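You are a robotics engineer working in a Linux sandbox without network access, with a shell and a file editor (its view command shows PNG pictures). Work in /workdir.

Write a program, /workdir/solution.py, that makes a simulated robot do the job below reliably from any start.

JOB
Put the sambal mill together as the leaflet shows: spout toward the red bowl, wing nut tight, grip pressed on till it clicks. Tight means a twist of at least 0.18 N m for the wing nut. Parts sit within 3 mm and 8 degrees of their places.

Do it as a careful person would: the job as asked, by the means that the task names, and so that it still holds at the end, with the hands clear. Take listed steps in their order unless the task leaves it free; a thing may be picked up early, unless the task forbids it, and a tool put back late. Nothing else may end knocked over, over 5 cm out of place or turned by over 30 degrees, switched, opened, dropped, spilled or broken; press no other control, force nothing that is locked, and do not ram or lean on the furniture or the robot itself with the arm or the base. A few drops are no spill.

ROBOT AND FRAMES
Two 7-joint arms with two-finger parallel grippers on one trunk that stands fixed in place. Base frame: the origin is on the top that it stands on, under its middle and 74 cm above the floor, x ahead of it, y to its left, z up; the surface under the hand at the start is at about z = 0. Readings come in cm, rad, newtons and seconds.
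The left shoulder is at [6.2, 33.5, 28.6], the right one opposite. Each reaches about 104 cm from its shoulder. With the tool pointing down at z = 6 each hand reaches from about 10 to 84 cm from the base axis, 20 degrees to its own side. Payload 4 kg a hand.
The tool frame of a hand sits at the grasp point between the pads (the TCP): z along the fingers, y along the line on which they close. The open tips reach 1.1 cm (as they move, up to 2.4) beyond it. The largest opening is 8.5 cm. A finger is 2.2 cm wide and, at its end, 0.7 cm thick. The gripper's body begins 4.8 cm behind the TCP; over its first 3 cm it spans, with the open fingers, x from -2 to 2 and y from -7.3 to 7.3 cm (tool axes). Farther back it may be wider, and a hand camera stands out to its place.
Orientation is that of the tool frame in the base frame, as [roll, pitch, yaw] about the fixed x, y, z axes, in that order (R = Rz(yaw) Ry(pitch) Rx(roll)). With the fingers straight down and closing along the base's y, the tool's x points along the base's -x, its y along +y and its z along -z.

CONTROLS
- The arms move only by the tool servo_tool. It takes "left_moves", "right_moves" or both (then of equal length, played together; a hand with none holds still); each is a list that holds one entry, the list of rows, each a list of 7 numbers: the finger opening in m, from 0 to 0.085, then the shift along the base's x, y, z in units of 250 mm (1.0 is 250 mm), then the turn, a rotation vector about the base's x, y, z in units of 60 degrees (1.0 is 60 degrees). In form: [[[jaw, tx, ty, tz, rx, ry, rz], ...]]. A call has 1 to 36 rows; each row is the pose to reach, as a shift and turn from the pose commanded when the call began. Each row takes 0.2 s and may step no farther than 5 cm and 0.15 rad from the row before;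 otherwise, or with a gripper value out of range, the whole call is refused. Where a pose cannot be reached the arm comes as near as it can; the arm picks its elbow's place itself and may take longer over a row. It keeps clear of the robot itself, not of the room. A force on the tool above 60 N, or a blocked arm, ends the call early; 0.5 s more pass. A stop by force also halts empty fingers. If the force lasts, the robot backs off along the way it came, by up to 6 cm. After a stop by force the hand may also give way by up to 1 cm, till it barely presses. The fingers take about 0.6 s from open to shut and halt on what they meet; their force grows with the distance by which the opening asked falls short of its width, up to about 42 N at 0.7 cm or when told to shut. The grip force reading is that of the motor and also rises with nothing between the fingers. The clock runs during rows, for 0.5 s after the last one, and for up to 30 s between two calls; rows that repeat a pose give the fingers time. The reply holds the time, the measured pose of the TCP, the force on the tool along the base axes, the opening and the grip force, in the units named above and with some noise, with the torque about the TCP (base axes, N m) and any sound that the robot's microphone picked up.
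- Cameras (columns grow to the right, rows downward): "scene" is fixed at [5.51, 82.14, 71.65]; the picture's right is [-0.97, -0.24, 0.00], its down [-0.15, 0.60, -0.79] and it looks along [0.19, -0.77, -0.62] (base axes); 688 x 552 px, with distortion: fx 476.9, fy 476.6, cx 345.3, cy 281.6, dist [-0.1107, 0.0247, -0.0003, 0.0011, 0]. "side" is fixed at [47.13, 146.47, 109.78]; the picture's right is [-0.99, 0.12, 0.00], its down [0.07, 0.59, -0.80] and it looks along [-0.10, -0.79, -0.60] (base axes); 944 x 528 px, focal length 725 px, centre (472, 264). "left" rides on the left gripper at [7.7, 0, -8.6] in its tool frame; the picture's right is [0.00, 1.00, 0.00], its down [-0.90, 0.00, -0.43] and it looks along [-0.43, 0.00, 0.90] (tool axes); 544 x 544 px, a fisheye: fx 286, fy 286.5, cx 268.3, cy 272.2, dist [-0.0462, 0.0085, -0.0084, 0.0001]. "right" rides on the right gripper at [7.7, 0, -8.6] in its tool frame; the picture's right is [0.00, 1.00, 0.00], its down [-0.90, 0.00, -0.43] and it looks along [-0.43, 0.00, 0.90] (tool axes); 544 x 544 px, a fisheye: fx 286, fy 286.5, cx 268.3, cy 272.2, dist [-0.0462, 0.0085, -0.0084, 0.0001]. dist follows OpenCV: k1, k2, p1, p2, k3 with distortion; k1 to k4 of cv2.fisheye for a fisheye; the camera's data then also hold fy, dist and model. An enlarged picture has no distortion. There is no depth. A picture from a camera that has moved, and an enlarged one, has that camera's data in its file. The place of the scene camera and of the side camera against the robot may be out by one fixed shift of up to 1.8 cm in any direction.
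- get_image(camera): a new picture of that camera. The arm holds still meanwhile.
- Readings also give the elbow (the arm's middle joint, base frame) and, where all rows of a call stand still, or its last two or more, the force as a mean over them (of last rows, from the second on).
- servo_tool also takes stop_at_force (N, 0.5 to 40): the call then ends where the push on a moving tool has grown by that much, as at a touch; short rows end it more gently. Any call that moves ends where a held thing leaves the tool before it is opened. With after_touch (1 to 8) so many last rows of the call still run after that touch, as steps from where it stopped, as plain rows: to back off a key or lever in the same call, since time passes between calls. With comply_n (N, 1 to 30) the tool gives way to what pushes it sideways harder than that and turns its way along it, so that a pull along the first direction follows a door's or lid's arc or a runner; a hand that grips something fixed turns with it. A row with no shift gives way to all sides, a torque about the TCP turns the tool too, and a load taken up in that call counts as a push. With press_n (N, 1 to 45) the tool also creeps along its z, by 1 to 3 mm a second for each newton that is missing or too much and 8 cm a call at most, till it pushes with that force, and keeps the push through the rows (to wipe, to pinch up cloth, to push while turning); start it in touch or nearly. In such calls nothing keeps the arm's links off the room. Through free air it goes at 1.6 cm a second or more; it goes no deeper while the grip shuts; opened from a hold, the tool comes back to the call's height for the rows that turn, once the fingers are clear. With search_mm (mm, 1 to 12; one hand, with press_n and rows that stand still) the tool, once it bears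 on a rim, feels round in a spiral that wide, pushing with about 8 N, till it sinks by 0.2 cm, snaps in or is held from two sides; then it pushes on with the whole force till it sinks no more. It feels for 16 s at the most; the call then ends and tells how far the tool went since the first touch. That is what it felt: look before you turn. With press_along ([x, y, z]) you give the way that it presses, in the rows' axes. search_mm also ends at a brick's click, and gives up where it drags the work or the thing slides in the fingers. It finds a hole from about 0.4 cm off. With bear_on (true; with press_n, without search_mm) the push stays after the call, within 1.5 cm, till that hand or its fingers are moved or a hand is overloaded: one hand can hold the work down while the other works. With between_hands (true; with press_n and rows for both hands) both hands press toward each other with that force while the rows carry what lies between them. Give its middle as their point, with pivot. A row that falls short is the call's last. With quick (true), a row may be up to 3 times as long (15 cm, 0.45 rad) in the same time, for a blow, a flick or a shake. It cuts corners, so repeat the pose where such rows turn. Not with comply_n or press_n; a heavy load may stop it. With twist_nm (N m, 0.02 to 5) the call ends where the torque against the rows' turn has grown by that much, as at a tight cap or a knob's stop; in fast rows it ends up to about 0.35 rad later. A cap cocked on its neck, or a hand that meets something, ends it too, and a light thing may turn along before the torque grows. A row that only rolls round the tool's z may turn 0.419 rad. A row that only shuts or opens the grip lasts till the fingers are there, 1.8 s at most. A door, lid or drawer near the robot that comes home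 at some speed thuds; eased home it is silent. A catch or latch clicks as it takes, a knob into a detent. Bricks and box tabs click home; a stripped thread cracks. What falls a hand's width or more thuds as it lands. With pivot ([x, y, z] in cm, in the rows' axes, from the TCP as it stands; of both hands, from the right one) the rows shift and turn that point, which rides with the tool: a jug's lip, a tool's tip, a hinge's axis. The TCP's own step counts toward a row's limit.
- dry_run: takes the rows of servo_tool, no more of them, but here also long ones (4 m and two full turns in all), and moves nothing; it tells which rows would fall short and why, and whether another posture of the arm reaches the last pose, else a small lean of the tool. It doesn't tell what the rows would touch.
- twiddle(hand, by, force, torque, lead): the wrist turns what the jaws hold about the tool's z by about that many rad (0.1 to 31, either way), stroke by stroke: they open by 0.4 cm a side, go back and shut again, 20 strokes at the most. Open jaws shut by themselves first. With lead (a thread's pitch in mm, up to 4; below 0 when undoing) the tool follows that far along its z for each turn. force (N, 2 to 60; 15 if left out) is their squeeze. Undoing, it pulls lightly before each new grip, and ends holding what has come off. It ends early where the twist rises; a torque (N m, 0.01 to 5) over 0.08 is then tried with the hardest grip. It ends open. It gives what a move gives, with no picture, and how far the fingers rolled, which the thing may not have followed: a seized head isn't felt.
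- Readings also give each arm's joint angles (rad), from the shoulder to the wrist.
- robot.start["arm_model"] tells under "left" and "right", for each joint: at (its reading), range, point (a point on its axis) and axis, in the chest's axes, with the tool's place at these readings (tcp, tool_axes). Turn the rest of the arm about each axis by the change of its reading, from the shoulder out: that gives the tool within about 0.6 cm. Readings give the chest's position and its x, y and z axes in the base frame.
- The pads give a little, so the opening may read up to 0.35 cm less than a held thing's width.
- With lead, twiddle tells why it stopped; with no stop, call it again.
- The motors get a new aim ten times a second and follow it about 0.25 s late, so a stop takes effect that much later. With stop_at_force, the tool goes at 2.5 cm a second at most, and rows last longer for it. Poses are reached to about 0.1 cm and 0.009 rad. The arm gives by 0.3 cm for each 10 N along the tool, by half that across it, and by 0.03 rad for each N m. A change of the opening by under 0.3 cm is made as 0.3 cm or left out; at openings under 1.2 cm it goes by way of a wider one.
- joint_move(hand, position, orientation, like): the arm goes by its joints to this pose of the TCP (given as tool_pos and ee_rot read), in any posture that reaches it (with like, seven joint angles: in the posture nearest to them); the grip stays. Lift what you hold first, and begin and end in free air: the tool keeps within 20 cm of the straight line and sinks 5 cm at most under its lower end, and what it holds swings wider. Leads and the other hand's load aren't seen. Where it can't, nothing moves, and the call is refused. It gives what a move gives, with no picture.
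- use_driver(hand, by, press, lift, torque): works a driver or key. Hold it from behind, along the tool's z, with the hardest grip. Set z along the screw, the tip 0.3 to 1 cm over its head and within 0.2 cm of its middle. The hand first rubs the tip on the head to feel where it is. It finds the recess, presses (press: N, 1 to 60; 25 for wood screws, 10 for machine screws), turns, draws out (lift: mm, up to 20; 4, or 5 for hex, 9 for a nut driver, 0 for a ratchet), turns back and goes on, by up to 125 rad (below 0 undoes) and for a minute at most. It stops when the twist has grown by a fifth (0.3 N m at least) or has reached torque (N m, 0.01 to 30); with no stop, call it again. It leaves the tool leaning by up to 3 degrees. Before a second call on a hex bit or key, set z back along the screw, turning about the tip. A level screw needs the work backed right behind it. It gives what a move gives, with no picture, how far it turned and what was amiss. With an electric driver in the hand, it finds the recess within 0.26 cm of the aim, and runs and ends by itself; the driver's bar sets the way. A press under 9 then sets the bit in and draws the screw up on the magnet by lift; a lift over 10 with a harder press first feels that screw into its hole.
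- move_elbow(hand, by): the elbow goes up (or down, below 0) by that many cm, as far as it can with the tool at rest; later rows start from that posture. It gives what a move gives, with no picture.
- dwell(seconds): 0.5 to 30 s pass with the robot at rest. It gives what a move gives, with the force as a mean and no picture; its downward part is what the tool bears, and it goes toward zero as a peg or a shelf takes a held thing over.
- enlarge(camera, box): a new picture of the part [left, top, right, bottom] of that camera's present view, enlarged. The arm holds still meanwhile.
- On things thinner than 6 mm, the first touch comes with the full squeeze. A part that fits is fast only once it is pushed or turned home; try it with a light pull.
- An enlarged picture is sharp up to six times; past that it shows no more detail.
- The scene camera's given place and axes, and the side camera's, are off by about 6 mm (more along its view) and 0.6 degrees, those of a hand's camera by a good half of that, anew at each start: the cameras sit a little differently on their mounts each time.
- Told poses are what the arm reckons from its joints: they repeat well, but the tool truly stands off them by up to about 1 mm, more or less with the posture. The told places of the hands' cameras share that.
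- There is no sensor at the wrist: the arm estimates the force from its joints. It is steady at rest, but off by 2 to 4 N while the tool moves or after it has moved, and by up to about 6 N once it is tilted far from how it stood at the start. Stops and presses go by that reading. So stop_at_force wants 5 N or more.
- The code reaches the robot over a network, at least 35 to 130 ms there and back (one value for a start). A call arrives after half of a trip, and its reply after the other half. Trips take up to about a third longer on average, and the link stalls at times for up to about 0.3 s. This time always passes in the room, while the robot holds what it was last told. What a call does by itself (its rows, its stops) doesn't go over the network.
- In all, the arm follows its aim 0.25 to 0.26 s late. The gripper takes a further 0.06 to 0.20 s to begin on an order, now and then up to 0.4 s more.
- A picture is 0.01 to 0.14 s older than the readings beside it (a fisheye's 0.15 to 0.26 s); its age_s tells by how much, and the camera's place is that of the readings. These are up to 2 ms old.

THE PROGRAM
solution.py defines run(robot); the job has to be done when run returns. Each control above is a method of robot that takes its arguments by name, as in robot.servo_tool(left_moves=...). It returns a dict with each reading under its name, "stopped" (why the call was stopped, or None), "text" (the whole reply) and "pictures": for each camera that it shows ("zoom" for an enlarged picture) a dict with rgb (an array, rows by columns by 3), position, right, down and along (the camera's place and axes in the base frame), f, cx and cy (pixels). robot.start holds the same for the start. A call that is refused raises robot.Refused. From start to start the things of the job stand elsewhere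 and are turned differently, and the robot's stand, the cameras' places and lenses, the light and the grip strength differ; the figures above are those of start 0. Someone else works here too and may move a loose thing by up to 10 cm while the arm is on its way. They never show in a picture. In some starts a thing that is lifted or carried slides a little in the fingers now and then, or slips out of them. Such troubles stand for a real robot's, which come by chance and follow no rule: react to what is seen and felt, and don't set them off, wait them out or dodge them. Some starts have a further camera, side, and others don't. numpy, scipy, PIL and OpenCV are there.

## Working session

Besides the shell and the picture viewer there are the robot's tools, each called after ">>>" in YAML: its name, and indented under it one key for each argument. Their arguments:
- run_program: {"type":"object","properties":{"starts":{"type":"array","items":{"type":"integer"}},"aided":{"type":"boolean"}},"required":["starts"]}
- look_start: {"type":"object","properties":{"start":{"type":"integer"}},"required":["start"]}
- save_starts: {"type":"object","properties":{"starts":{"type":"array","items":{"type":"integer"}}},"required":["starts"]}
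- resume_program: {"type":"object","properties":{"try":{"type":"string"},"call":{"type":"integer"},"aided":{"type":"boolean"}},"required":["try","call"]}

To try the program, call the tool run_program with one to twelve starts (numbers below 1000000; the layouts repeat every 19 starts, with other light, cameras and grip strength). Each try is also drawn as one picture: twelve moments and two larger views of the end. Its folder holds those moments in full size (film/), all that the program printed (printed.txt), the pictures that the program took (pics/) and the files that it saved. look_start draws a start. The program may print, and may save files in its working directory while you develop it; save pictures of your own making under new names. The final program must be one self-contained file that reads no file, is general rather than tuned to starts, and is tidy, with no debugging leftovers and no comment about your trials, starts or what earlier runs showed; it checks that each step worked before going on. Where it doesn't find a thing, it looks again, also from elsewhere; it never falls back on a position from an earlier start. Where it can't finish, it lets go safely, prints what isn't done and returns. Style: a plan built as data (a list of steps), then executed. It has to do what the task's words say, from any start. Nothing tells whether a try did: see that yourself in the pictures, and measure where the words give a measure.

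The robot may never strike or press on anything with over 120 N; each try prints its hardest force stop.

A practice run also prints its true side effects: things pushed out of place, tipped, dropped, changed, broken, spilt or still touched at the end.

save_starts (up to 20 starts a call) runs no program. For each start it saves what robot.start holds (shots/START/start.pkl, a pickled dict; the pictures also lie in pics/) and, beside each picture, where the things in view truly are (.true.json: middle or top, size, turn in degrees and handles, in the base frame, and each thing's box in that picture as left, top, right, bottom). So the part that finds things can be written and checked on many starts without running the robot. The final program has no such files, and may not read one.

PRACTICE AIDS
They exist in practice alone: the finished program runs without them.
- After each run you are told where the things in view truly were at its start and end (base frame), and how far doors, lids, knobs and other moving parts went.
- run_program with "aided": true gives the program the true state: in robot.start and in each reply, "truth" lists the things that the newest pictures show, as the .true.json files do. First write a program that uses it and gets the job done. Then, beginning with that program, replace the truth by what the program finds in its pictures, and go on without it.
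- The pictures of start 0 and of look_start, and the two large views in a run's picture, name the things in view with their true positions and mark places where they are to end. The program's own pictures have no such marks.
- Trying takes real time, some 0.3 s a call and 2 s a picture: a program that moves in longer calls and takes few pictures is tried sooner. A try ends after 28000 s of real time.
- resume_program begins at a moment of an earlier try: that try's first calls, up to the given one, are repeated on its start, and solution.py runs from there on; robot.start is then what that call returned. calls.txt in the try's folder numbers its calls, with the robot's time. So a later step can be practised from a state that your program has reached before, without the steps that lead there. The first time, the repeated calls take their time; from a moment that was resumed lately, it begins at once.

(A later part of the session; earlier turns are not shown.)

```bash
cd /workdir; cat src/60_hand.py src/70_routes.py src/75_survey.py src/80_cell.py
```

```text
# ---------------------------------------------------------------- moving a hand

class Hand:
    """One arm with its gripper and camera."""

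    def __init__(self, robot, side, readings):
        self.robot, self.side, self.readings = robot, side, readings
        self.arm = Arm(robot.start, side)
        self.lens = Lens(robot.start["pictures"][side])
        self.jaw = OPEN
        self.aim = self.pose[:3, 3]
        self.stopped = None
        self.other = None
        self.part = None          # what the fingers hold
        self.held = None          # its pose in the tool frame
        self.span = 0.0           # its width between the fingers

    def read(self, name):
        return np.array(self.readings[f"{self.side}_{name}"], float)

    @property
    def pose(self):
        roll, pitch, yaw = self.read("ee_rot")
        return frame(self.read("tool_pos"), yaw, pitch, roll)

    @property
    def joints(self):
        return self.read("joint angles")

    @property
    def width(self):
        return float(self.read("width"))

    @property
    def carried(self):
        """The balls that ride on the tool."""
        load = [carry(self.held, self.part.balls())] if self.part else []
        return np.vstack([hand_balls(self.width)] + load)

    @property
    def load(self):
        """The pose of the held part."""
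        return self.pose @ self.held

    @property
    def gripping(self):
        return self.part is not None and max(self.span - 0.5, 0.08) < self.width < self.span + 0.5

    def check_grip(self):
        if not self.gripping:
            raise Trouble(f"the {self.part.name} is not properly in the fingers")

    def call(self, control, **arguments):
        try:
            reply = getattr(self.robot, control)(**arguments)
        except self.robot.Refused as refusal:
            raise Trouble(f"the {self.side} arm refused: {refusal}") from None
        self.readings.update(reply)
        self.stopped = reply["stopped"]
        return reply

    def play(self, steps, **options):
        """Run rows, each a shift (cm) and a turn (rad) from where the call begins."""
        rows = [[self.jaw / 100, *map(float, np.r_[step[:3] / 25, step[3:] / (60 * DEG)])] for step in steps]
        self.call("servo_tool", **{f"{self.side}_moves": [rows]}, **options)
        self.note_aim(None if "press_n" in options else self.aim + steps[-1][:3])

    def note_aim(self, aim):
        """Keep track of the commanded place; after a stop or a press it is where the tool stands."""
        here = self.pose[:3, 3]
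        self.aim = here if aim is None or self.stopped or np.linalg.norm(aim - here) > 0.25 else aim

    def shift(self, step, pace=3.0, **options):
        """Go straight by a shift and turn, at pace cm a row; tell whether the whole way was gone."""
        step = np.r_[step, np.zeros(6 - len(step))]
        count = int(np.ceil(max(np.linalg.norm(step[:3]) / pace, np.linalg.norm(step[3:]) / 0.12, 1)))
        for done in range(0, count, 36):
            self.play(np.arange(1, min(36, count - done) + 1)[:, None] * step / count, **options)
            if self.stopped:
                return False
        return True

    def go(self, goal, pace=3.0, **options):
        """Go straight to a pose."""
        step = np.r_[goal[:3, 3] - self.aim, difference(self.pose, goal)[3:]]
        if not self.shift(step, pace, **options) or np.linalg.norm(difference(self.pose, goal)[:3]) > 0.4:
            raise Trouble(f"the {self.side} hand did not get to its place ({self.stopped or 'it fell short'})")

    def set_jaw(self, opening):
        self.jaw = float(np.clip(opening, 0, OPEN))
        self.play(np.zeros((2, 6)))

    def swing(self, joints):
        """Go by the joints to a posture."""
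        tool = self.arm.posture(joints)[2]
        self.call("joint_move", hand=self.side, position=[float(v) for v in tool[:3, 3]],
                  orientation=[float(v) for v in Rotation.from_matrix(tool[:3, :3]).as_euler("xyz")],
                  like=[float(v) for v in joints])
        self.note_aim(tool[:3, 3])

    def look(self, points=None):
        """The camera's whole view, or an enlarged one round the given points."""
        if points is None:
            picture = self.robot.get_image(camera=self.side)["pictures"][self.side]
        else:
            camera = self.pose @ MOUNT @ self.lens.fix
            pixels = to_pixels(self.lens.data, apply(inverse(camera), points))
            size = np.array(self.lens.size)
            half = np.clip(np.ptp(pixels, axis=0).max() / 2 + 4, size.min() / 12, size.min() / 2)
            middle = np.clip((pixels.min(axis=0) + pixels.max(axis=0)) / 2, half, size - half)
            window = [int(v) for v in np.r_[middle - half, middle + half]]
            picture = self.robot.enlarge(camera=self.side, box=window)["pictures"]["zoom"]
        return self.view(picture)

    def view(self, picture):
        return View(picture, self.lens, self.width, [self.blockers])

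    @property
    def blockers(self):
        """The parts of the robot, other than this gripper, that may stand before its camera."""
        return np.vstack([self.other.arm.balls(self.other.joints, self.other.width),
                          self.arm.balls(self.joints, self.width)[:16], TRUNK_BALLS])


# ---------------------------------------------------------------- routes through free air

JOINT_WEIGHTS = np.array([1, 1.5, 1, 1, 0.5, 0.5, 0.25])
DICE = np.random.default_rng(0)


def leg_is_free(arm, start, goal, carried, obstacles, margin):
    """Whether a straight joint move keeps its distance, and stays as near the direct line as the robot demands."""
    joints = along(start, goal, 3 + int(np.abs((goal - start) * (1, 1, 1, 1, 0.6, 0.6, 0.3)).max() / 0.03))
    path = arm.posture(joints)[2][:, :3, 3]
    return (rod_distance(path, path[0], path[-1]).max() < 17 and path[:, 2].min() > path[[0, -1], 2].min() - 4
            and arm.clearance(joints, carried, obstacles).min() > margin)


def find_route(arm, start, goal, carried, obstacles, extra=0, refused=()):
    """Postures to pass through, the goal last, with straight joint moves between them; none if there is no way.

    So many extra postures are drawn at random, and the refused moves are left out.
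    """
    stops = [start, goal]
    for joints in (start, goal):
        tool = arm.posture(joints)[2]
        outward = unit((tool[:3, 3] - arm.shoulder) * (1, 1, 0))
        stops += [arm.joints(shifted(tool, out * outward + rise * UP))
                  for rise in (0, 7, 15, 25, 35) for out in (0, 9, -10, -20)]
    for share in (0, 0.25, 0.5, 0.75, 1):
        between = start + share * (goal - start)
        for lift, bend in ((0.1, 1.3), (0.1, 1.7), (0.4, 1.0), (0.4, 1.5), (-0.15, 1.6), (-0.35, 1.7), (-0.2, 2.1)):
            stops.append(np.array([between[0], lift, 0, bend, 0, min(np.pi - lift - bend, 1.9), between[6]]))
    drawn = np.array(stops)[DICE.integers(len(stops), size=extra)] + DICE.normal(0, 0.15, (extra, 7)) / JOINT_WEIGHTS
    stops = np.vstack([stops, drawn])
    room, tools = arm.clearance(stops, carried, obstacles), arm.posture(stops)[2]
    upright = tools[:, 2, 2] < max(tools[:2, 2, 2].max(), -0.5) + 0.1
    usable = (np.arange(len(stops)) < 2) | (room > 1.5) & (arm.slack(stops) > 0.03) & upright
    stops, room = stops[usable], room[usable]
    cost = 0.3 + np.linalg.norm((stops[:, None] - stops) * JOINT_WEIGHTS, axis=-1) ** (2 if extra else 1)
    for move in refused:
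        cost[np.ix_(*(np.abs(stops - end).max(axis=1) < 0.05 for end in move))] = np.inf
    checked = set()
    while len(checked) < 200 + 2 * extra:
        lengths, previous = csgraph.dijkstra(cost, indices=0, return_predecessors=True)
        if not np.isfinite(lengths[1]):
            break
        path = [1]
        while path[0] != 0:
            path.insert(0, previous[path[0]])
        for a, b in zip(path, path[1:]):
            if (a, b) not in checked:
                checked.add((a, b))
                if not leg_is_free(arm, stops[a], stops[b], carried, obstacles, min(2.8, room[a], room[b]) - 0.3):
                    cost[a, b] = np.inf
                    break
        else:
            return [*stops[path[1:-1]], goal]
    return []


def rate_moves(arm, tools, carried, close, others):
    """Judge straight moves, each a row of tool poses: give the first joints and a merit, above 0 if it can be done.

    The hand may come close to some obstacles; it should keep away from the others.
    """
    best, merit = np.zeros((len(tools), 7)), np.zeros(len(tools))
    for swivel in (0, 0.3, -0.3, 0.65, -0.65):
        joints = arm.joints(tools, swivel)
        miss = np.linalg.norm(arm.posture(joints)[2][..., :3, 3] - tools[..., :3, 3], axis=-1).max(axis=1)
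        jump = np.abs(np.diff(joints, axis=1, prepend=joints[:, :1])).max(axis=(1, 2))
        slack = arm.slack(joints).min(axis=1)
        worth = np.flatnonzero((miss < 0.05) & (jump < 1.0) & (slack > 0.07) & (merit < 2.6 - abs(swivel)))
        if not len(worth):
            continue
        touch, room = (arm.clearance(joints[worth], carried, group).min(axis=1) for group in (close, others))
        score = 1 + np.minimum(room / 2.5, 1) + np.minimum(slack[worth] / 0.35, 1) - abs(swivel)
        better = (touch > 0.05) & (room > 0.3) & (score > merit[worth])
        best[worth[better]], merit[worth[better]] = joints[worth[better], 0], score[better]
    return best, merit


def viewpoints(target, azimuths, elevations, distances, aims=(0, 15, -15)):
    """Tool poses from which the camera looks at the target, off its axis by one of the aims."""
    poses = []
    for azimuth, elevation, distance, aim in itertools.product(azimuths, elevations, distances, aims):
        tool = pointing_down((0, 0, 0), azimuth, (64.5 - elevation + aim) * DEG)
        eye = target + distance * frame(yaw=azimuth, pitch=-elevation * DEG)[:3, 0]
        poses.append(shifted(tool, eye - (tool @ MOUNT)[:3, 3]))
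    return np.array(poses)


# ---------------------------------------------------------------- finding things on the table
# A tint is (log red/green, log blue/green, log green) less that of the table, so shadows hardly matter.

CELL = 0.5
TABLE_TOP = ((-37, -62), (45, 62))     # its corners in the mill's frame
TUB_HEIGHT = 8.0
FLOOR_PLAN = np.stack(np.meshgrid(np.arange(-45, 85, CELL), np.arange(-80, 80, CELL), 0.0, indexing="ij"), -1)[:, :, 0]


def tints(view, height):
    """The tint over the floor plan at some height, NaN where the view shows nothing."""
    logs = np.log(cv2.GaussianBlur(view.rgb, (0, 0), 1.2) + 6)
    points = FLOOR_PLAN + height * UP
    found = sample(logs - logs[..., 1:2] * np.float32([1, 0, 1]), view.project(points))[..., [0, 2, 1]]
    found[~view.shows(points.reshape(-1, 3)).reshape(points.shape[:2])] = np.nan
    near = np.linalg.norm(points - (15, 0, 0), axis=-1) < 42
    return found - np.nanmedian(found[near], axis=0)


def is_green(tint):
    return (tint[..., 0] < -0.2) & (tint[..., 1] < 0.12)


def is_red(tint):
    return (tint[..., 0] > 0.5) & (tint[..., 1] < 0.3)


def densest(mask, size):
    """The middle of the square of that size that the mask fills best, and how well it does."""
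    filled = cv2.GaussianBlur(cv2.blur(mask.astype(np.float32), (int(size / CELL) | 1,) * 2), (0, 0), 2)
    return FLOOR_PLAN[np.unravel_index(filled.argmax(), filled.shape)], filled.max()


def find_mill(views):
    """The poses of the mill and of the bowl beside it, or None."""
    plans = np.array([tints(view, 2.0) for view in views])
    seen = np.maximum(np.isfinite(plans[..., 0]).sum(axis=0), 1)
    mill, green = densest(is_green(plans).sum(axis=0) / seen, 12)
    bowl, red = densest(is_red(plans).sum(axis=0) / seen * (np.linalg.norm(FLOOR_PLAN - mill, axis=-1) < 24), 8)
    if min(green, red) < 0.4:
        return None
    guess = frame(mill, np.arctan2(*(bowl - mill)[1::-1]) - np.pi / 2)
    guess = search(MILL.shape, guess, views, 3.0, np.arange(-30, 31, 5) * DEG)[0]
    return refine(MILL.shape, guess, views, slack=0.8).pose, frame(bowl)


def find_leaflet(views, mill):
    """The leaflet stands somewhere behind the mill and faces it."""
    found = [search(LEAFLET.shape, mill @ frame((20, y, 0)), views, 8, np.arange(-24, 25, 3) * DEG, 10)
             for y in (-16, 0, 16)]
    return refine(LEAFLET.shape, max(found, key=lambda one: one[1])[0], views, slack=1.2)


def find_tubs(views, bowl):
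    """Obstacles for the tubs, known by their large red or purple lids."""
    plans = np.array([tints(view, TUB_HEIGHT) for view in views])
    lids = (plans[..., 0] > 0.3).sum(axis=0) > 0.6 * np.isfinite(plans[..., 0]).sum(axis=0)
    labels, count = ndimage.label(lids & (np.linalg.norm(FLOOR_PLAN - bowl[:3, 3], axis=-1) > 8))
    patches = [FLOOR_PLAN[labels == k + 1][:, :2].astype(np.float32) for k in range(count)]
    return [box(frame((*middle, 0), turn * DEG), (-long / 2 - 0.7, -wide / 2 - 0.7, 0), (long / 2 + 0.7, wide / 2 + 0.7, TUB_HEIGHT))
            for middle, (long, wide), turn in (cv2.minAreaRect(patch) for patch in patches if len(patch) * CELL ** 2 > 60)]


def room_round(mill, leaflet):
    """The walls behind and beside the table that the mill is bolted to, and the leaflet's stand."""
    sheet = leaflet @ frame(pitch=29.5 * DEG)
    return [wall(apply(mill, (TABLE_TOP[1][0], 0, 0)), -mill[:3, 0]), wall(apply(mill, (0, -79, 0)), mill[:3, 1]),
            box(sheet, (-0.3, -21.5, -2), (4, 21.5, 31)), box(leaflet, (10, -21.5, 0), (20, 21.5, 18))]


# ---------------------------------------------------------------- the two hands and what they know

TABLE = wall(np.zeros(3), UP)
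LENS_DOUBT = (0.3, 0.3, 0.3, 0.006, 0.006, 0.006)
AROUND = np.arange(24) * 15 * DEG


class Cell:
    """The robot's hands, and where everything round them is."""

    def __init__(self, robot):
        self.robot = robot
        readings = dict(robot.start)
        self.hands = [Hand(robot, side, readings) for side in ("left", "right")]
        self.hands[0].other, self.hands[1].other = self.hands[::-1]
        self.fixtures = list(TRUNK)
        self.places = {}
        self.mounted = [MILL]
        self.last_seen = {}
        self.failed = []          # (hand, joints) from which a pick came to nothing

    def on_post(self, place):
        """Whether a part at this place is on the spindle or the crank's pin."""
        posts = [self.places[MILL][:3, 3]] + ([apply(self.places[CRANK], CRANK_PIN)] if CRANK in self.mounted else [])
        return bool(place[2, 3] > 4 and any(np.linalg.norm(place[:2, 3] - post[:2]) < 3 for post in posts))

    def lose(self, part, place=None):
        self.last_seen[part] = self.places.pop(part, place)

    def find(self, part):
        pass

    def obstacles(self, things):
        return [obstacle for thing in things if thing in self.places for obstacle in thing.obstacles(self.places[thing])]

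    def surroundings(self, without=()):
        return self.fixtures + self.obstacles(thing for thing in self.places if thing not in without)

    def screens(self, thing):
        """The shapes that may hide the thing's edges."""
        found = [(other.shape, pose) for other, pose in self.places.items() if other is not thing
                 and (thing not in self.places or np.linalg.norm(pose[:2, 3] - self.places[thing][:2, 3]) < 16)]
        return found + [(hand.part.shape, hand.load) for hand in self.hands if hand.part not in (None, thing)]

    def travel(self, hand, joints):
        """Take a hand through free air to a posture."""
        if np.abs(joints - hand.joints).max() < 0.01:
            return
        obstacles = [TABLE] + self.surroundings() + hand.other.arm.obstacles(hand.other.joints)
        refused = []
        for extra in (0, 120, 120, 300):
            for posture in find_route(hand.arm, hand.joints, joints, hand.carried, obstacles, extra, refused):
                try:
                    hand.swing(posture)
                except Trouble:
                    refused.append((hand.joints, posture))
                    break
                if hand.stopped:
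                    raise Trouble(f"the {hand.side} arm was stopped: {hand.stopped}")
                if posture is joints:
                    return
        raise NoWay(f"the {hand.side} arm has no free way")

    def park(self, hand):
        """Take a hand high up and to its own side."""
        side = np.sign(hand.arm.shoulder[1])
        tools = np.array([[frame(hand.arm.shoulder, side * turn * DEG) @ pointing_down((out, 0, 14), 0)]
                          for turn in (25, 0, 50, 75, -15, 100) for out in (32, 24)])
        joints, merit = rate_moves(hand.arm, tools, hand.carried, [TABLE], [padded(o, 4) for o in self.surroundings()])
        if not merit.any():
            raise Trouble(f"the {hand.side} arm has no room to wait in")
        self.travel(hand, joints[np.argmax((merit > 0) * (merit + 3 - np.arange(len(merit)) * 0.15))])

    def make_room(self, hand):
        """Get the other hand out of this one's way."""
        try:
            self.park(hand.other)
        except NoWay:
            self.park(hand)
            self.park(hand.other)

    def take_view(self, hand, tools, merits, avoid=()):
        """Go to the best of some viewpoints that can be reached."""
        obstacles = self.surroundings() + hand.other.arm.obstacles(hand.other.joints) + list(avoid)
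        order = np.argsort(-merits)
        for first in range(0, len(order), 60):
            some = order[first:first + 60]
            joints, merit = rate_moves(hand.arm, tools[some, None], hand.carried, [padded(TABLE, 4)],
                                       [padded(obstacle, 2) for obstacle in obstacles])
            effort = np.linalg.norm((joints - hand.joints) * JOINT_WEIGHTS, axis=1)
            for k in np.argsort(0.3 * effort - merit - merits[some] - 10 * (merit > 0))[:4]:
                if merit[k] > 0:
                    try:
                        self.travel(hand, joints[k])
                    except NoWay:
                        continue
                    hand.call("dwell", seconds=0.5)
                    return
        raise Trouble(f"the {hand.side} camera finds no place to look from")

    def calibrate(self, hand):
        """Find where the camera truly sits on the hand, from three views of the mill; give the whole views."""
        mill, close, wide = self.places[MILL], [], []
        towards = np.arctan2(*(mill[1::-1, 3] - hand.arm.shoulder[1::-1]))
        for turn, elevation in ((-100, 50), (0, 75), (100, 50)):
            turns = np.array([0, 15, -15, 30, -30, 50, -50])
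            tools = viewpoints(apply(mill, (0, 0, 9)), towards + (turn + turns) * DEG,
                               (elevation, elevation + 12), (27, 34), [0])
            self.take_view(hand, tools, -0.1 * np.arange(len(tools)))
            close.append(hand.look(apply(mill, MILL.outline())))
            wide.append(hand.look())
        mill = search(MILL.shape, mill, close, 2.0, np.arange(-6, 7, 3) * DEG)[0]
        for slack in (1.2, 0.6, 0.3):
            fit = refine(MILL.shape, mill, close, slack=slack, camera_doubt=LENS_DOUBT)
            mill, hand.lens.fix = fit.pose, hand.lens.fix @ fit.fixes[0]
        if fit.support < 0.55:
            hand.lens.fix = np.eye(4)
            raise Trouble("the mill base does not look as it should")
        self.places[MILL] = mill
        return wide

    def explore(self, wanted):
        """Look from a new place at as many of the wanted floor points as may be."""
        spots = wanted[::1 + len(wanted) // 300]
        crowd = np.sum(np.linalg.norm(spots[:, None] - spots, axis=-1) < 15, axis=1)
        target = spots[np.linalg.norm(spots - spots[crowd.argmax()], axis=1) < 15].mean(axis=0)
        tools = viewpoints(target, AROUND[::2], (85, 65), (42, 52), [0])
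        for hand in sorted(self.hands, key=lambda hand: np.linalg.norm(hand.arm.shoulder - target)):
            self.make_room(hand)
            fixed = np.vstack([hand.blockers[:-len(TRUNK_BALLS) - 9], TRUNK_BALLS])
            merits = []
            for camera in tools @ MOUNT:
                rays = unit(spots - camera[:3, 3]) @ camera[:3, :3]
                merits.append(np.sum((rays[:, 2] > 0.75) & (rays[:, 1] < 0.1) & in_sight(camera[:3, 3], spots, fixed)))
            try:
                self.take_view(hand, tools, 5 * np.array(merits) / max(max(merits), 1))
            except Trouble:
                continue
            return hand.look()
        return None
```

```bash
cd /workdir; cat src/85_moves.py src/90_steps.py src/95_plan.py
```

```text
# ---------------------------------------------------------------- picking parts up and putting them down

BACK_OFF = 9.0
SPARE, LOOSE = 1.5, 0.8       # how much wider than the part the jaws open, to take it and to leave it
TOUCH = 7.0                   # the force that counts as meeting something


@dataclass
class Transfer:
    """A way to take a part from where it is to a goal."""
    hand: Hand
    hold: Hold
    start: np.ndarray     # the joints just short of the part


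def backed(tools, distance):
    return tools @ frame((0, 0, -distance))


def rate_puts(cell, hand, part, hold, goals, rise, onto, swing=0.0):
    """Judge coming down on each goal from rise above, turning by swing there, and backing off."""
    tools = goals @ hold.tool
    path = [shifted(tools, rise * UP), shifted(tools, rise / 2 * UP), tools, backed(tools, BACK_OFF)]
    path += [goals @ frame(yaw=turn) @ hold.tool for turn in np.linspace(0, swing, 1 + int(np.ceil(abs(swing) / 0.7)))[1:]]
    return rate_moves(hand.arm, np.stack(path, 1), hand_balls(hold.width + LOOSE), [TABLE] + cell.obstacles(onto),
                      cell.surroundings([part] + onto) + [hand.other.arm.column])


def plan_transfer(cell, part, choices, goals, rise, onto, swing=0.0):
    """The best hand and hold to take the part to one of the goals, or None."""
    place = cell.places[part]
    under = [PEG_BOARD] * (part in (SPACER, WASHER)) + cell.mounted * cell.on_post(place)
    best = (0.0, None)
    for hand, width in itertools.product(cell.hands, sorted({hold.width for hold in choices})):
        some = [hold for hold in choices if hold.width == width]
        tools = place @ np.array([hold.tool for hold in some])
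        picks = np.stack([backed(tools, BACK_OFF), backed(tools, BACK_OFF / 2), tools, shifted(tools, BACK_OFF * UP)], 1)
        starts, merit = rate_moves(hand.arm, picks, hand_balls(width + SPARE), [TABLE] + cell.obstacles(under),
                                   cell.surroundings([part] + under) + [hand.other.arm.column])
        shunned = sum(np.exp(-np.sum((starts - joints) ** 2, axis=1)) for other, joints in cell.failed if other is hand)
        merit = (merit > 0) * (merit + 6 - np.array([hold.cost for hold in some]) - 1.5 * np.minimum(shunned, 2))
        for k in np.argsort(-merit):
            if merit[k] <= 0 or merit[k] + 3 <= best[0] + 0.15:
                break
            end = rate_puts(cell, hand, part, some[k], goals, rise, onto, swing)[1].max(initial=0)
            if end > 0 and merit[k] + end > best[0]:
                best = (merit[k] + end, Transfer(hand, some[k], starts[k]))
    return best[1]


def sight(cell, hand, part):
    """Measure where a loose part stands, and make sure that it is still there."""
    place, screens = cell.places[part], cell.screens(part)
    view = hand.look(np.vstack([apply(shifted(place, by), part.outline()) for by in ((1, 1, 0), (-1, -1, 0))]))
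    fit = refine(part.shape, place, [view], (1, 1, 0, 0, 0, 0.2 * bool(part.period)), 0.6, screens)
    if fit.support < 0.5:
        cell.lose(part)
        raise Trouble(f"the {part.name} is no longer where it was")
    cell.places[part] = fit.pose


def pick_up(cell, part, transfer):
    hand, hold = transfer.hand, transfer.hold
    cell.make_room(hand)
    hand.set_jaw(hold.width + SPARE)
    cell.failed.append((hand, transfer.start))
    cell.travel(hand, transfer.start)
    hand.call("dwell", seconds=0.5)
    for back in (5.5, 2.5, 0.0):
        sight(cell, hand, part)
        hand.go(backed(cell.places[part] @ hold.tool, back), 0.4, stop_at_force=TOUCH + 2)
    sight(cell, hand, part)
    hand.set_jaw(hold.width - 1.0)
    hand.part, hand.held, hand.span = part, inverse(hand.pose) @ cell.places.pop(part), hold.width
    hand.check_grip()
    lift(cell, hand)
    cell.failed.clear()
    return hand


def lift(cell, hand):
    """Raise the held part off the table, or off the post that it is on."""
    threaded = cell.on_post(hand.load)
    rise = SPINDLE_TOP + 3 - hand.load[2, 3] if threaded else BACK_OFF
    if threaded:
        done = hand.shift(max(rise, 0) * UP, 0.4, stop_at_force=20)
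    else:
        done = hand.shift(2.0 * UP, 0.5) and hand.shift((rise - 2.0) * UP, 2.0)
    hand.check_grip()
    if not done:
        raise Trouble(f"the {hand.part.name} did not come up: {hand.stopped}")


def lower(hand, height, pace=0.2):
    """Lower the held part to a height or until it meets something; give the height that it has then."""
    hand.shift((height - hand.load[2, 3]) * UP, pace, stop_at_force=TOUCH)
    hand.check_grip()
    return hand.load[2, 3]


def let_go(cell, hand, place):
    """Open the fingers and back away from the part, which stays at place."""
    part, hand.part = hand.part, None
    cell.places[part] = place
    hand.set_jaw(hand.span + LOOSE)
    back_away(hand)


def back_away(hand):
    hand.shift(-BACK_OFF * hand.pose[:3, 2], 1.5)


def hover(cell, hand, goals, rise, onto, swing=0.0):
    """Carry the held part to rise above the best of the goals; give that goal."""
    joints, merit = rate_puts(cell, hand, hand.part, Hold(inverse(hand.held), hand.span, 0), goals, rise, onto, swing)
    if not merit.any():
        raise Trouble(f"the {hand.part.name} cannot be put there as it is held")
    cell.travel(hand, joints[merit.argmax()])
    hand.check_grip()
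    return goals[merit.argmax()]


def free_spots(cell, part, near):
    """Upright poses for the part on clear and easily reached places of the table, the nearest first."""
    spots = FLOOR_PLAN[::8, ::8].reshape(-1, 3)
    reach = np.array([np.linalg.norm(spots[:, :2] - hand.arm.shoulder[:2], axis=1) for hand in cell.hands])
    x, y, _ = apply(inverse(cell.places[MILL]), spots).T
    spots = spots[(reach.min(axis=0) > 14) & np.any((reach > 31) & (reach < 58), axis=0)
                  & (x > TABLE_TOP[0][0] + 12) & (np.abs(y) < TABLE_TOP[1][1] - 12)]
    room = np.min([obstacle(spots + z * UP) for obstacle in cell.surroundings([part]) for z in (1, 8)], axis=0)
    middle = part.outline().mean(axis=0) * (1, 1, 0)
    room = room - np.linalg.norm((part.outline() - middle)[:, :2], axis=1).max()
    order = np.argsort(np.linalg.norm(spots - near, axis=1) - 8 * np.minimum(room, 8))
    return np.reshape([frame(spots[k], yaw) @ frame(-middle) for k in order[room[order] > 2][:6] for yaw in AROUND[::2]],
                      (-1, 4, 4))


def set_down(cell, hand, goals):
    """Put the held part on the table, at one of the goals."""
    goal = hover(cell, hand, goals, 5.0, [])
    lower(hand, 1.5, 0.5)
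    if lower(hand, -0.15, 0.15) > 1.0:
        raise Trouble(f"the {hand.part.name} met something above the table")
    let_go(cell, hand, goal)


def take(cell, part, goals, rise, swing=0.0):
    """Get the part into a hand so that it can be put at one of the goals, by way of the table if need be."""
    for hand in cell.hands:
        if hand.part is part:
            if rate_puts(cell, hand, part, Hold(inverse(hand.held), hand.span, 0), goals, rise, cell.mounted, swing)[1].any():
                return hand
            cell.make_room(hand)
            set_down(cell, hand, free_spots(cell, part, hand.load[:3, 3]))
    for _ in range(3):
        cell.find(part)
        transfer = plan_transfer(cell, part, part.holds, goals, rise, cell.mounted, swing)
        if transfer:
            return pick_up(cell, part, transfer)
        spots = free_spots(cell, part, cell.places[part][:3, 3])
        transfer = plan_transfer(cell, part, [*part.holds, *part.spare_holds], spots, 5.0, [])
        if not transfer:
            break
        set_down(cell, pick_up(cell, part, transfer), spots)
    raise Trouble(f"neither hand can get at the {part.name}")


# ---------------------------------------------------------------- putting parts on the mill

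HOVER = 3.0
BOSS_TOP, THREAD_START, PITCH = 8.05, 20.3, 0.125


@dataclass
class Seat:
    """Where a part belongs: on a post, at a place in the post's frame."""
    part: Part
    place: np.ndarray
    post: Thing = MILL
    top: float = SPINDLE_TOP     # the post's height in its own frame
    key: Thing = None            # a part with a hexagon that it has to match
    swing: float = 0.0           # how far it may have to be turned on the post; it then goes on at any angle
    drop: float = 0.0            # how far above its place the fingers have to leave it


def post_watcher(cell, hand, goal, top, swing):
    """Bring the other hand's camera to where it sees the held part and the post from the side."""
    mouth = np.r_[goal[:2, 3], top]
    focus = np.vstack([apply(hand.load, hand.part.outline()), along(mouth - 1.2 * UP, mouth, 16)])
    tools = viewpoints(mouth + UP, AROUND, (18, 32), (28, 38, 50), (-12, -25))
    eyes = (tools @ MOUNT)[:, :3, 3]
    blockers = np.vstack([hand.arm.balls(hand.joints, hand.width), TRUNK_BALLS])
    seen = np.array([in_sight(eye, focus, blockers).mean() for eye in eyes])
    across = np.cross(*(unit((eye - mouth) * (1, 1, 0)) for eye in (eyes, (hand.pose @ MOUNT)[:3, 3])))
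    merits = 5 * seen * np.linalg.norm(across, axis=1) - np.linalg.norm(eyes - mouth, axis=1) / 25
    seated = [goal @ frame(yaw=turn) @ inverse(hand.held) for turn in {0, swing / 2, swing}]
    needed = [obstacle for tool in seated for back in (0, BACK_OFF)
              for obstacle in hand.arm.obstacles(hand.arm.joints(backed(tool, back)))]
    hand.other.set_jaw(OPEN)
    cell.take_view(hand.other, tools, merits, needed)


def both_views(hand, points):
    return [one.look(points) for one in (hand, hand.other)]


def measure(cell, hand, seat, mouth, slid=False):
    """Measure with both cameras how the part sits in the fingers, against the post in the same pictures."""
    part, guess = hand.part, hand.load
    views = both_views(hand, np.vstack([apply(guess, part.outline()), mouth + 1.5 * np.vstack([np.eye(3), -np.eye(3)])]))
    screens = [(thing.shape, cell.places[thing]) for thing in cell.mounted]

    def fitted(guess):
        return refine(part.shape, guess, views, (0.3, 0.3, 0.3, 0.04, 0.04, 0.06 * bool(part.period)), 0.4, screens,
                      (0.08, 0.08, 0.08, 0, 0, 0), (seat.post.shape, cell.places[seat.post]))

    fit = fitted(guess)
    if slid or fit.support < 0.5:
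        pads, home = hand.pose[:3, [0, 2, 1]].T, apply(hand.pose, fingertip(hand.span) * UP - UP)
        found = [search(part.shape, nudged(frame(home), np.r_[0, 0, 0, turn * DEG * pads[2]]) @ shifted(guess, -home),
                        views, 1.2, screens=screens, plane=pads) for turn in range(-24, 25, 6)]
        fit = max(fit, fitted(max(found, key=lambda one: one[1])[0]), key=lambda fit: fit.support)
    if fit.support < 0.4:
        raise Trouble(f"the {part.name} is not to be seen where the fingers should hold it")
    hand.held = inverse(hand.pose) @ fit.pose


def keyed(cell, hand, seat, goal):
    """The goal, turned to match the hexagon below it."""
    key, place = seat.key, cell.places[seat.key]
    views = both_views(hand, apply(place, key.outline()[-16:]))
    screens = cell.screens(key)
    place = search(key.shape, place, views, 0.2, np.arange(-30, 30, 4) * DEG, 2, screens)[0]
    yaw = yaw_of(refine(key.shape, place, views, (0.1, 0.1, 0.1, 0, 0, 0.1), 0.3, screens, (0.08, 0.08, 0.08, 0, 0, 0)).pose)
    cell.places[key] = frame(cell.places[key][:3, 3], yaw)
    return goal @ frame(yaw=wrap(yaw - yaw_of(goal), key.period))


def line_up(cell, hand, seat, goal, height):
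    """Bring the held part over its post, just above a height."""
    def rise_to(gap):
        hand.go(shifted(goal, (height + gap - goal[2, 3]) * UP) @ inverse(hand.held), 0.5, stop_at_force=TOUCH + 5)

    rise_to(0.8)
    measure(cell, hand, seat, np.r_[goal[:2, 3], height])
    rise_to(0.35)


def present(cell, seat):
    """Fetch the part and hold it just above its post; give the hand and the part's goal."""
    part, post = seat.part, cell.places[seat.post]
    goals = np.array([post @ seat.place @ frame(seat.drop * UP, turn) for turn in (AROUND if seat.swing else part.turns())])
    top = post[2, 3] + seat.top
    rise = top + HOVER - goals[0, 2, 3]
    hand = take(cell, part, goals, rise, seat.swing)
    goal = shifted(hover(cell, hand, goals, rise, cell.mounted, seat.swing), -seat.drop * UP)
    post_watcher(cell, hand, goal, top, seat.swing)
    measure(cell, hand, seat, np.r_[goal[:2, 3], top], slid=True)
    if seat.key:
        goal = keyed(cell, hand, seat, goal)
    line_up(cell, hand, seat, goal, top)
    return hand, goal


def press_rows(hand, steps, force, **options):
    """Run rows that shift and turn the held part while it is pressed down; give how far it sank."""
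    before = hand.load[2, 3]
    hand.play(steps, press_n=force, press_along=[0, 0, -1], **options)
    hand.check_grip()
    return before - hand.load[2, 3]


def feel_in(hand):
    """Feel round for the hole with a part that is caught on an edge; tell whether it sank."""
    return press_rows(hand, np.zeros((2, 6)), 7.0, search_mm=2.5) > 0.4


def twist_in(hand, turns, sink):
    """Press the held part down and turn it by small steps until it has sunk by so much; tell whether it did."""
    before = hand.load[2, 3]
    for turn in turns:
        pivot = [float(v) for v in hand.load[:3, 3] - hand.pose[:3, 3]]
        press_rows(hand, np.arange(1, 4)[:, None] * (0, 0, 0, 0, 0, turn / 3), 5.0, pivot=pivot)
        if hand.load[2, 3] < before - sink:
            return True
    return False


def work_loose(hand, seat, goal):
    """Try to get a part past whatever has stopped it above its seat; tell whether it sank."""
    height = hand.load[2, 3]
    if seat.swing and abs(height - BOSS_TOP) < 0.3:
        return twist_in(hand, [seat.swing / 14] * 14, 0.35)
    if seat.swing and height < BOSS_TOP:
        return twist_in(hand, np.array([-3, -3, -3, 9, 3]) * DEG, 0.2)
    return feel_in(hand)


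def is_seated(place, goal, drop=0.0):
    off = place[:3, 3] - goal[:3, 3]
    return np.hypot(*off[:2]) < 0.4 and -0.35 < off[2] < 0.25 + drop and tilt_of(place) < 8 * DEG


def slide_on(cell, seat):
    """Slide a part down the spindle to its seat."""
    hand, goal = present(cell, seat)
    for _ in range(8):
        lower(hand, goal[2, 3] + (seat.drop or -0.2))
        if not is_seated(hand.load, goal, seat.drop) and work_loose(hand, seat, goal):
            continue
        measure(cell, hand, seat, hand.load[:3, 3])
        if not seat.part.period:
            goal = frame(goal[:3, 3], yaw_of(hand.load))
        if is_seated(hand.load, goal, seat.drop):
            return leave(cell, hand, seat, goal)
        height = hand.load[2, 3]
        hand.shift(0.8 * UP, 0.3)
        line_up(cell, hand, seat, keyed(cell, hand, seat, goal) if seat.key else goal, height)
    raise Trouble(f"the {seat.part.name} does not go down to its seat")


def leave(cell, hand, seat, goal):
    """Let go of the part, and check that it sits where it should."""
    part = seat.part
    let_go(cell, hand, goal)
    views = both_views(hand, apply(goal, part.outline() * 1.2))
    fit = refine(part.shape, goal, views, (0.3, 0.3, 0.5, 0.05, 0.05, 0.1 * bool(part.period)), 0.6, cell.screens(part))
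    cell.places[part] = frame(goal[:3, 3], yaw_of(fit.pose))
    cell.mounted.append(part)


def stroke(hand, share, rows, **options):
    """Turn the held nut by a share of half a turn, following its thread; give the share that it went."""
    before = yaw_of(hand.pose)
    hand.play(np.arange(1, rows + 1)[:, None] * (0, 0, -PITCH / 2, 0, 0, -np.pi) * share / rows, **options)
    return (wrap(before - yaw_of(hand.pose) - np.pi / 2) + np.pi / 2) / np.pi


def regrip(hand):
    """Open the fingers, turn back by half a turn, and take the nut again."""
    hand.set_jaw(5.5)
    hand.play(np.arange(1, 9)[:, None] * (0, 0, 0, 0, 0, np.pi / 8))
    hand.set_jaw(hand.span - 1.0)
    hand.check_grip()


def start_thread(hand):
    """Turn the nut on until a light pull no longer lifts it."""
    for _ in range(3):
        if lower(hand, THREAD_START - 0.3, 0.1) > THREAD_START + 0.25:
            feel_in(hand)
        stroke(hand, 1, 20, press_n=4.0, press_along=[0, 0, -1])
        before = hand.load[2, 3]
        hand.shift(0.5 * UP, 0.1, stop_at_force=TOUCH)
        if hand.load[2, 3] < before + 0.25:
            return
        stroke(hand, -1, 10)
    raise Trouble("the wing nut does not take the thread")


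def screw_on(cell, seat):
    hand, goal = present(cell, seat)
    start_thread(hand)
    for k in range(20):
        regrip(hand)
        went = stroke(hand, 1, 12 if k < 7 else 36, twist_nm=0.2)
        log('   went', went); snap(hand)
        if hand.stopped:
            break
    if went > 0.6:
        regrip(hand)
    for tw in (0.2, 0.3, 0.3, 0.3):
        went = stroke(hand, 0.15, 24, twist_nm=tw); log('   went', went * 180); snap(hand)
    leave(cell, hand, seat, frame(goal[:3, 3], yaw_of(hand.load)))


def press_on(cell, seat):
    cell.places[CRANK] = frame(cell.places[CRANK][:3, 3], DEV['T']['crank']['yaw'] * DEG)
    hand, goal = present(cell, seat)
    if lower(hand, goal[2, 3] - 0.1, 0.1) > goal[2, 3] + 1.6:
        feel_in(hand)
    for force in (10, 15, 20, 26, 32):
        press_rows(hand, np.zeros((5, 6)), force); snap(hand)
        if "click" in hand.readings["text"]:
            log({k: v for k, v in hand.readings.items() if 'left' not in k and 'right' not in k and k not in ('text', 'truth', 'pictures', 'arm_model')})
            break
    hand.shift(0.6 * UP, 0.1, stop_at_force=6); snap(hand)
    leave(cell, hand, seat, goal)


# ---------------------------------------------------------------- the job

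@dataclass
class Step:
    what: str
    action: object
    seat: Seat = None


PLAN = [
    Step("pan on the boss, spout toward the bowl", slide_on, Seat(PAN, frame(5.5 * UP, 90 * DEG))),
    Step("lower burr on the boss", slide_on, Seat(LOWER_BURR, frame(5.86 * UP), swing=70 * DEG)),
    Step("brass spacer in the lower burr", slide_on, Seat(SPACER, frame(8.56 * UP), drop=0.8)),
    Step("upper burr on the spacer", slide_on, Seat(UPPER_BURR, frame(9.16 * UP, 90 * DEG))),
    Step("hopper on the upper burr", slide_on, Seat(HOPPER, frame(10.76 * UP))),
    Step("crank on the upper burr's hexagon", slide_on, Seat(CRANK, frame(16.96 * UP, -90 * DEG), key=UPPER_BURR)),
    Step("nylon washer on the crank", slide_on, Seat(WASHER, frame(18.56 * UP))),
    Step("wing nut screwed tight", screw_on, Seat(NUT, frame(19.46 * UP), swing=-np.pi)),
    Step("grip pressed on the crank's pin", press_on, Seat(GRIP, frame(CRANK_PIN + UP), CRANK, 3.0)),
]
TRIES = 4


def recover(cell):
    """Get both hands into free air after a step went wrong."""
    for hand in cell.hands:
        if hand.part and not hand.gripping:
            cell.lose(hand.part, hand.load)
            hand.part = None
        if hand.part:
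            if hand.load[2, 3] < 5 or cell.on_post(hand.load):
                lift(cell, hand)
        else:
            hand.set_jaw(max(hand.jaw, hand.width + LOOSE))
            if hand.pose[2, 3] < 12:
                back_away(hand)


def run(robot):
    cell = Cell(robot)
    for number, step in enumerate(PLAN):
        for _ in range(TRIES):
            try:
                step.action(cell, step.seat)
                break
            except Trouble as trouble:
                print(f"{step.what}: {trouble}")
                recover(cell)
        else:
            print("Not done:", "; ".join(left.what for left in PLAN[number:]))
            return
    for hand in cell.hands:
        cell.park(hand)
    print("The mill is assembled.")
```

```bash
cd /workdir; cat dev/common.py dev/hook.py dev/h_aid.py dev/e6.py dev/offline.py dev/r_survey.py
```

```text
import pickle, time
np.set_printoptions(precision=2,suppress=True,linewidth=170)
def true_pose(t):
    y=t['yaw']*DEG; c=np.array([*t['centre'][:2],t['foot_top_z'][0]]); d=np.array([np.cos(y),np.sin(y),0])
    if t['name']=='spouted pan': return frame(c+1.73*d,y+np.pi)
    if t['name']=='crank': return frame(c-4.8*d,y)
    return frame(c,y)
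def fill_from_truth(cell,T):
    b=T['sambal bowl']; yaw=(b['yaw']-180)*DEG
    mill=frame((*b['centre'][:2],0),yaw)@frame((0,-11.5,0)); cell.places[MILL]=mill; cell.places[BOWL]=frame((*b['centre'][:2],0))
    for p in PARTS:
        if p.name in T: cell.places[p]=true_pose(T[p.name])
    if SPACER in cell.places and WASHER in cell.places:
        a,b=cell.places[SPACER][:3,3],cell.places[WASHER][:3,3]; cell.places[PEG_BOARD]=frame((a+b)/2*(1,1,0),np.arctan2(*(b-a)[1::-1]))
    cell.fixtures+=[wall(apply(mill,(45.,0,0)),-mill[:3,0]),wall(apply(mill,(0,-80.,0)),mill[:3,1])]+[box(mill@frame((16,y,0)),(-11,-8,0),(11,8,8)) for y in(50,-50)]
    t=T['leaflet'] if 'leaflet' in T else None
    if not t: cell.fixtures+=room_round(mill,find_leaflet([h.view(cell.robot.start['pictures'][h.side]) for h in cell.hands],mill).pose); return
    t=t; s=np.array(t['size']); lf=frame(t['centre'],t['yaw']*DEG)
    cell.fixtures+=[box(lf,(-21,-9.65+k*4,-13.3),(21,9.65,-13.3+min(26.5,(k+1)*8))) for k in range(4)]
# ---- dev hook: logging, overlays, truth
import pickle, time, traceback, base64, zlib
LOG=open('log.txt','w'); DEV=dict(n=0,T={},pic=0,cell=None)
def log(*a): print(*a,file=LOG,flush=True)
def fmt(d): return f'{d[:3]} {(d[3:]/DEG).round(1)}'
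_call=Hand.call
def call(h,control,**k):
    try: r=_call(h,control,**k)
    except Trouble as e: log('  REFUSED',e); raise
    DEV['n']+=1
    snd=[l.strip() for l in r['text'].split('\n') if 'heard' in l]
    opt={a:(np.round(b,1).tolist() if a!='hand' else '') for a,b in k.items() if a in('press_n','stop_at_force','twist_nm','search_mm')}
    if control!='dwell' or h.part:
        log(f'[{DEV["n"]} {r["clock"]:.0f}s] {h.side[0]} {control[:5]}',opt or '',h.pose[:3,3],('z=%.2f'%h.load[2,3]) if h.part else '','F',h.read('wrist_force').round(1),'Mz',h.read('moment')[2],'w',h.width,h.stopped or '',*snd)
    if 'search_mm' in k: log('     ',r['text'].split('\n')[0][:300])
    if snd: print(f'[{DEV["n"]}]',*snd)
    return r
Hand.call=call
_view=Hand.view
def view(h,p): return _view(h,p)
class Spy:
    def __init__(s,r): s._r=r; s.start=r.start; s.Refused=r.Refused; DEV['T'].update({t['name']:t for t in r.start.get('truth') or []})
    def __getattr__(s,n):
        f=getattr(s._r,n)
        def g(**k):
            x=f(**k)
            if n in('get_image','enlarge'): DEV['n']+=1
            for t in x.get('truth') or []:
                o=DEV['T'].get(t['name']); c=DEV['cell']
                if o and c and np.linalg.norm(np.subtract(o['centre'],t['centre']))>0.5 and not any(h.part and h.part.name==t['name'] for h in c.hands): log('  TRUTH moved',t['name'],o['centre'],'->',t['centre'],t.get('yaw'))
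                DEV['T'][t['name']]=t
            return x
        return g
def dump(tag,views,items,screens=(),fixes=None):
    ims=[]
    for v in views[:3]:
        im=np.clip((v.rgb/255.)**.7*255,0,255).astype(np.uint8).copy()
        for k,(sh,pose) in enumerate(items):
            pts,_=visible_edges(sh,pose,v,max(0.05,9*v.pixel_size(pose[:3,3])),[(t,p) for t,p in list(items)+list(screens) if t is not sh])
            if len(pts):
                for u in v.project(apply(pose,pts),fixes[list(dict.fromkeys(w.lens for w in views)).index(v.lens)] if fixes else None): cv2.circle(im,(int(u[0]*16),int(u[1]*16)),18,((255,255,0),(0,255,255))[k>0],-1,cv2.LINE_AA,4)
        ims.append(cv2.resize(im,(600,600),interpolation=cv2.INTER_AREA))
    cv2.imwrite(f'ov{DEV["n"]:03d}_{tag}.jpg',np.hstack(ims)[...,::-1],[1,80])
NAMES={id(t.shape):t.name for t in PARTS+[MILL,BOWL,PEG_BOARD,LEAFLET]}
_refine=refine
def refine(shape,pose,views,doubt=FLAT,slack=.25,screens=(),camera_doubt=(0,)*6,anchor=None):
    import sys
    f=_refine(shape,pose,views,doubt,slack,screens,camera_doubt,anchor); who=sys._getframe(1).f_code.co_name; name=NAMES.get(id(shape),'?')
    if who in('sight','fitted','keyed','leave','calibrate','inspect','confirm'):
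        log(f'    fit {who} {name}',fmt(difference(pose,f.pose)),'sup %.2f'%f.support,*([x[:3,3] for x in f.fixes] if any(camera_doubt) else []))
        if who!='calibrate' and doubt[3]+doubt[0]>.2: dump(who+'_'+name.split()[-1],views,[(shape,f.pose)]+([anchor] if anchor else []),screens,f.fixes)
    return f
def save_state(c,tag):
    st=dict(n=DEV['n'],places={t.name:p for t,p in c.places.items()},mounted=[t.name for t in c.mounted],fix=[h.lens.fix for h in c.hands],jaw=[h.jaw for h in c.hands],
      held=[(h.part.name if h.part else None,h.held,h.span) for h in c.hands],T=DEV['T'],start={k:(v if k!='pictures' else {s:{**p,'rgb':p['rgb'][:,:,:0]} for s,p in v.items() if s in('left','right')}) for k,v in c.robot.start.items() if k in('pictures','arm_model','chest position','chest axes')})
    open(f'state_{tag}.txt','w').write(base64.b64encode(zlib.compress(pickle.dumps(st))).decode()); log('STATE',tag,DEV['n'])
def truth_find(c,part):
    if part not in c.places: c.hands[0].look(); c.hands[1].look(); c.places[part]=true_pose(DEV['T'][part.name])
def wrap_steps():
    for k,s in enumerate(PLAN):
        def act(c,seat,f=s.action,s=s,k=k):
            DEV['cell']=c; log('==',s.what,'cpu',round(time.process_time()))
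            try: f(c,seat)
            except Trouble as e: log('  TROUBLE',e); raise
            if seat: log('  TRUTH',{a:b for a,b in DEV['T'].get(seat.part.name,{}).items() if a in('centre','foot_top_z','yaw')})
            save_state(c,k)
        s.action=act
def snap(h):
    h.other.look(apply(h.load,h.part.outline()*1.5)); T=DEV['T']; t=T.get(h.part.name)
    if t: log('   snap',t['foot_top_z'],t['yaw'],'crank',T['crank']['foot_top_z'],T['crank']['yaw'],'washer',T['nylon washer']['foot_top_z'],T['nylon washer']['yaw'])
def aided_setup(c,seat):
    fill_from_truth(c,DEV['T'])
    for h in c.hands: c.park(h.other); c.calibrate(h)
Cell.find=truth_find
PLAN.insert(0,Step('setup',aided_setup))
wrap_steps()
_run=run
def run(robot): _run(Spy(robot))
def overtight(c,seat):
    if abs(c.places[MILL][0,3]-29)>1 or abs(c.places[MILL][1,3]-3)>1: return
    c.mounted.remove(NUT); goals=np.array([c.places[NUT]@frame(yaw=a) for a in NUT.turns()])
    tr=plan_transfer(c,NUT,NUT.holds,goals,5,c.mounted,-1.5); h=tr.hand; c.make_room(h); h.set_jaw(3.3); c.travel(h,tr.start)
    h.go(c.places[NUT]@tr.hold.tool,.4,stop_at_force=9); h.set_jaw(.8); log('j7',h.joints[6])
    for k in range(40):
        stroke(h,2/180,2); log('   yaw',round(yaw_of(h.pose)/DEG,1))
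        if 'crack' in h.readings['text']: break
    h.set_jaw(3.3); back_away(h)
PLAN.append(Step('overtight',overtight))
import glob,json,sys
for f in sorted(glob.glob('/workdir/src/*.py')): exec(open(f).read())
exec(open('/workdir/dev/common.py').read())
class FakeRobot:
    class Refused(Exception): pass
    def __init__(s,n): s.start=pickle.load(open(f'/workdir/shots/{n}/start.pkl','rb'))
def truth_of(n):
    T={}
    for f in glob.glob(f'/workdir/shots/{n}/pics/*.true.json'):
        for t in json.load(open(f))['things']: T[t['name']]=t
    T.update(pickle.load(open(f'/workdir/surv/{n%19}.pkl','rb'))['truth'])
    return T
import base64,zlib
def load_state(run,k):
    st=pickle.loads(zlib.decompress(base64.b64decode(open(f'/workdir/runs/{run}/state_{k}.txt').read()))); n=int(run.split('start')[1])
    r=FakeRobot(n%19); r.start.update({k:v for k,v in st['start'].items() if k!='pictures'}); c=Cell(r); fill_from_truth(c,truth_of(n%19)); by={t.name:t for t in PARTS+[MILL,BOWL,PEG_BOARD]}
    c.places={by[k]:v for k,v in st['places'].items()}; c.mounted=[by[k] for k in st['mounted']]
    def swing(h,j,tool=None):
        t=h.arm.posture(j)[2]; h.readings.update({f'{h.side}_joint angles':j,f'{h.side}_tool_pos':t[:3,3],f'{h.side}_ee_rot':Rotation.from_matrix(t[:3,:3]).as_euler('xyz')})
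    Hand.swing=swing
    return c
class Spy:
    def __init__(s,r): s._r=r; s.T={t['name']:t for t in r.start.get('truth',[])}; s.start=r.start; s.Refused=r.Refused
    def __getattr__(s,n):
        f=getattr(s._r,n)
        def g(**k):
            x=f(**k)
            for t in x.get('truth') or []: s.T[t['name']]=t
            return x
        return g
def run(robot):
    robot=Spy(robot); c=Cell(robot); t0=time.process_time()
    views=[h.view(robot.start['pictures'][h.side]) for h in c.hands]
    c.places[MILL],c.places[BOWL]=find_mill(views); lf=find_leaflet(views,c.places[MILL])
    c.fixtures+=room_round(c.places[MILL],lf.pose)+[padded(TABLE,9)]
    try:
        for h in c.hands:
            c.park(h.other); w=c.calibrate(h); views+=w
            d=difference(np.eye(4),h.lens.fix); print(h.side,d[:3],d[3:]/DEG,c.places[MILL][:2,3],round(yaw_of(c.places[MILL])/DEG,2),h.readings['clock'])
        P=FLOOR_PLAN.reshape(-1,3); q=apply(inverse(c.places[MILL]),P)[:,:2]
        P=P[np.all((q>np.array(TABLE_TOP[0])+2)&(q<(22,58)) &(q>(-99,-58)),axis=1)][::3]
        P=P[np.min([o(P) for o in TRUNK+[h.arm.column for h in c.hands]],axis=0)>2]
        def good(v): return v.shows(P)&(np.linalg.norm(P-v.eye,axis=1)<v.eye[2]*1.6)
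        cover=sum(good(v)*1 for v in views)
        for k in range(3):
            print('uncovered',(cover<1).mean().round(3),(cover<2).mean().round(3))
            if (cover<2).sum()<10: break
            v=c.explore(P[cover<2])
            if v is None: print('no view'); break
            views.append(v); cover+=good(v)
    except Trouble as e: print('TROUBLE',e)
    print('clock',c.hands[0].readings['clock'],'cpu',round(time.process_time()-t0))
    pickle.dump(dict(views=[(v.data,v.lens is c.hands[1].lens,v.blockers) for v in views],fix=[h.lens.fix for h in c.hands],mill=c.places[MILL],leaflet=lf.pose,truth=robot.T),open('set.pkl','wb'))
```

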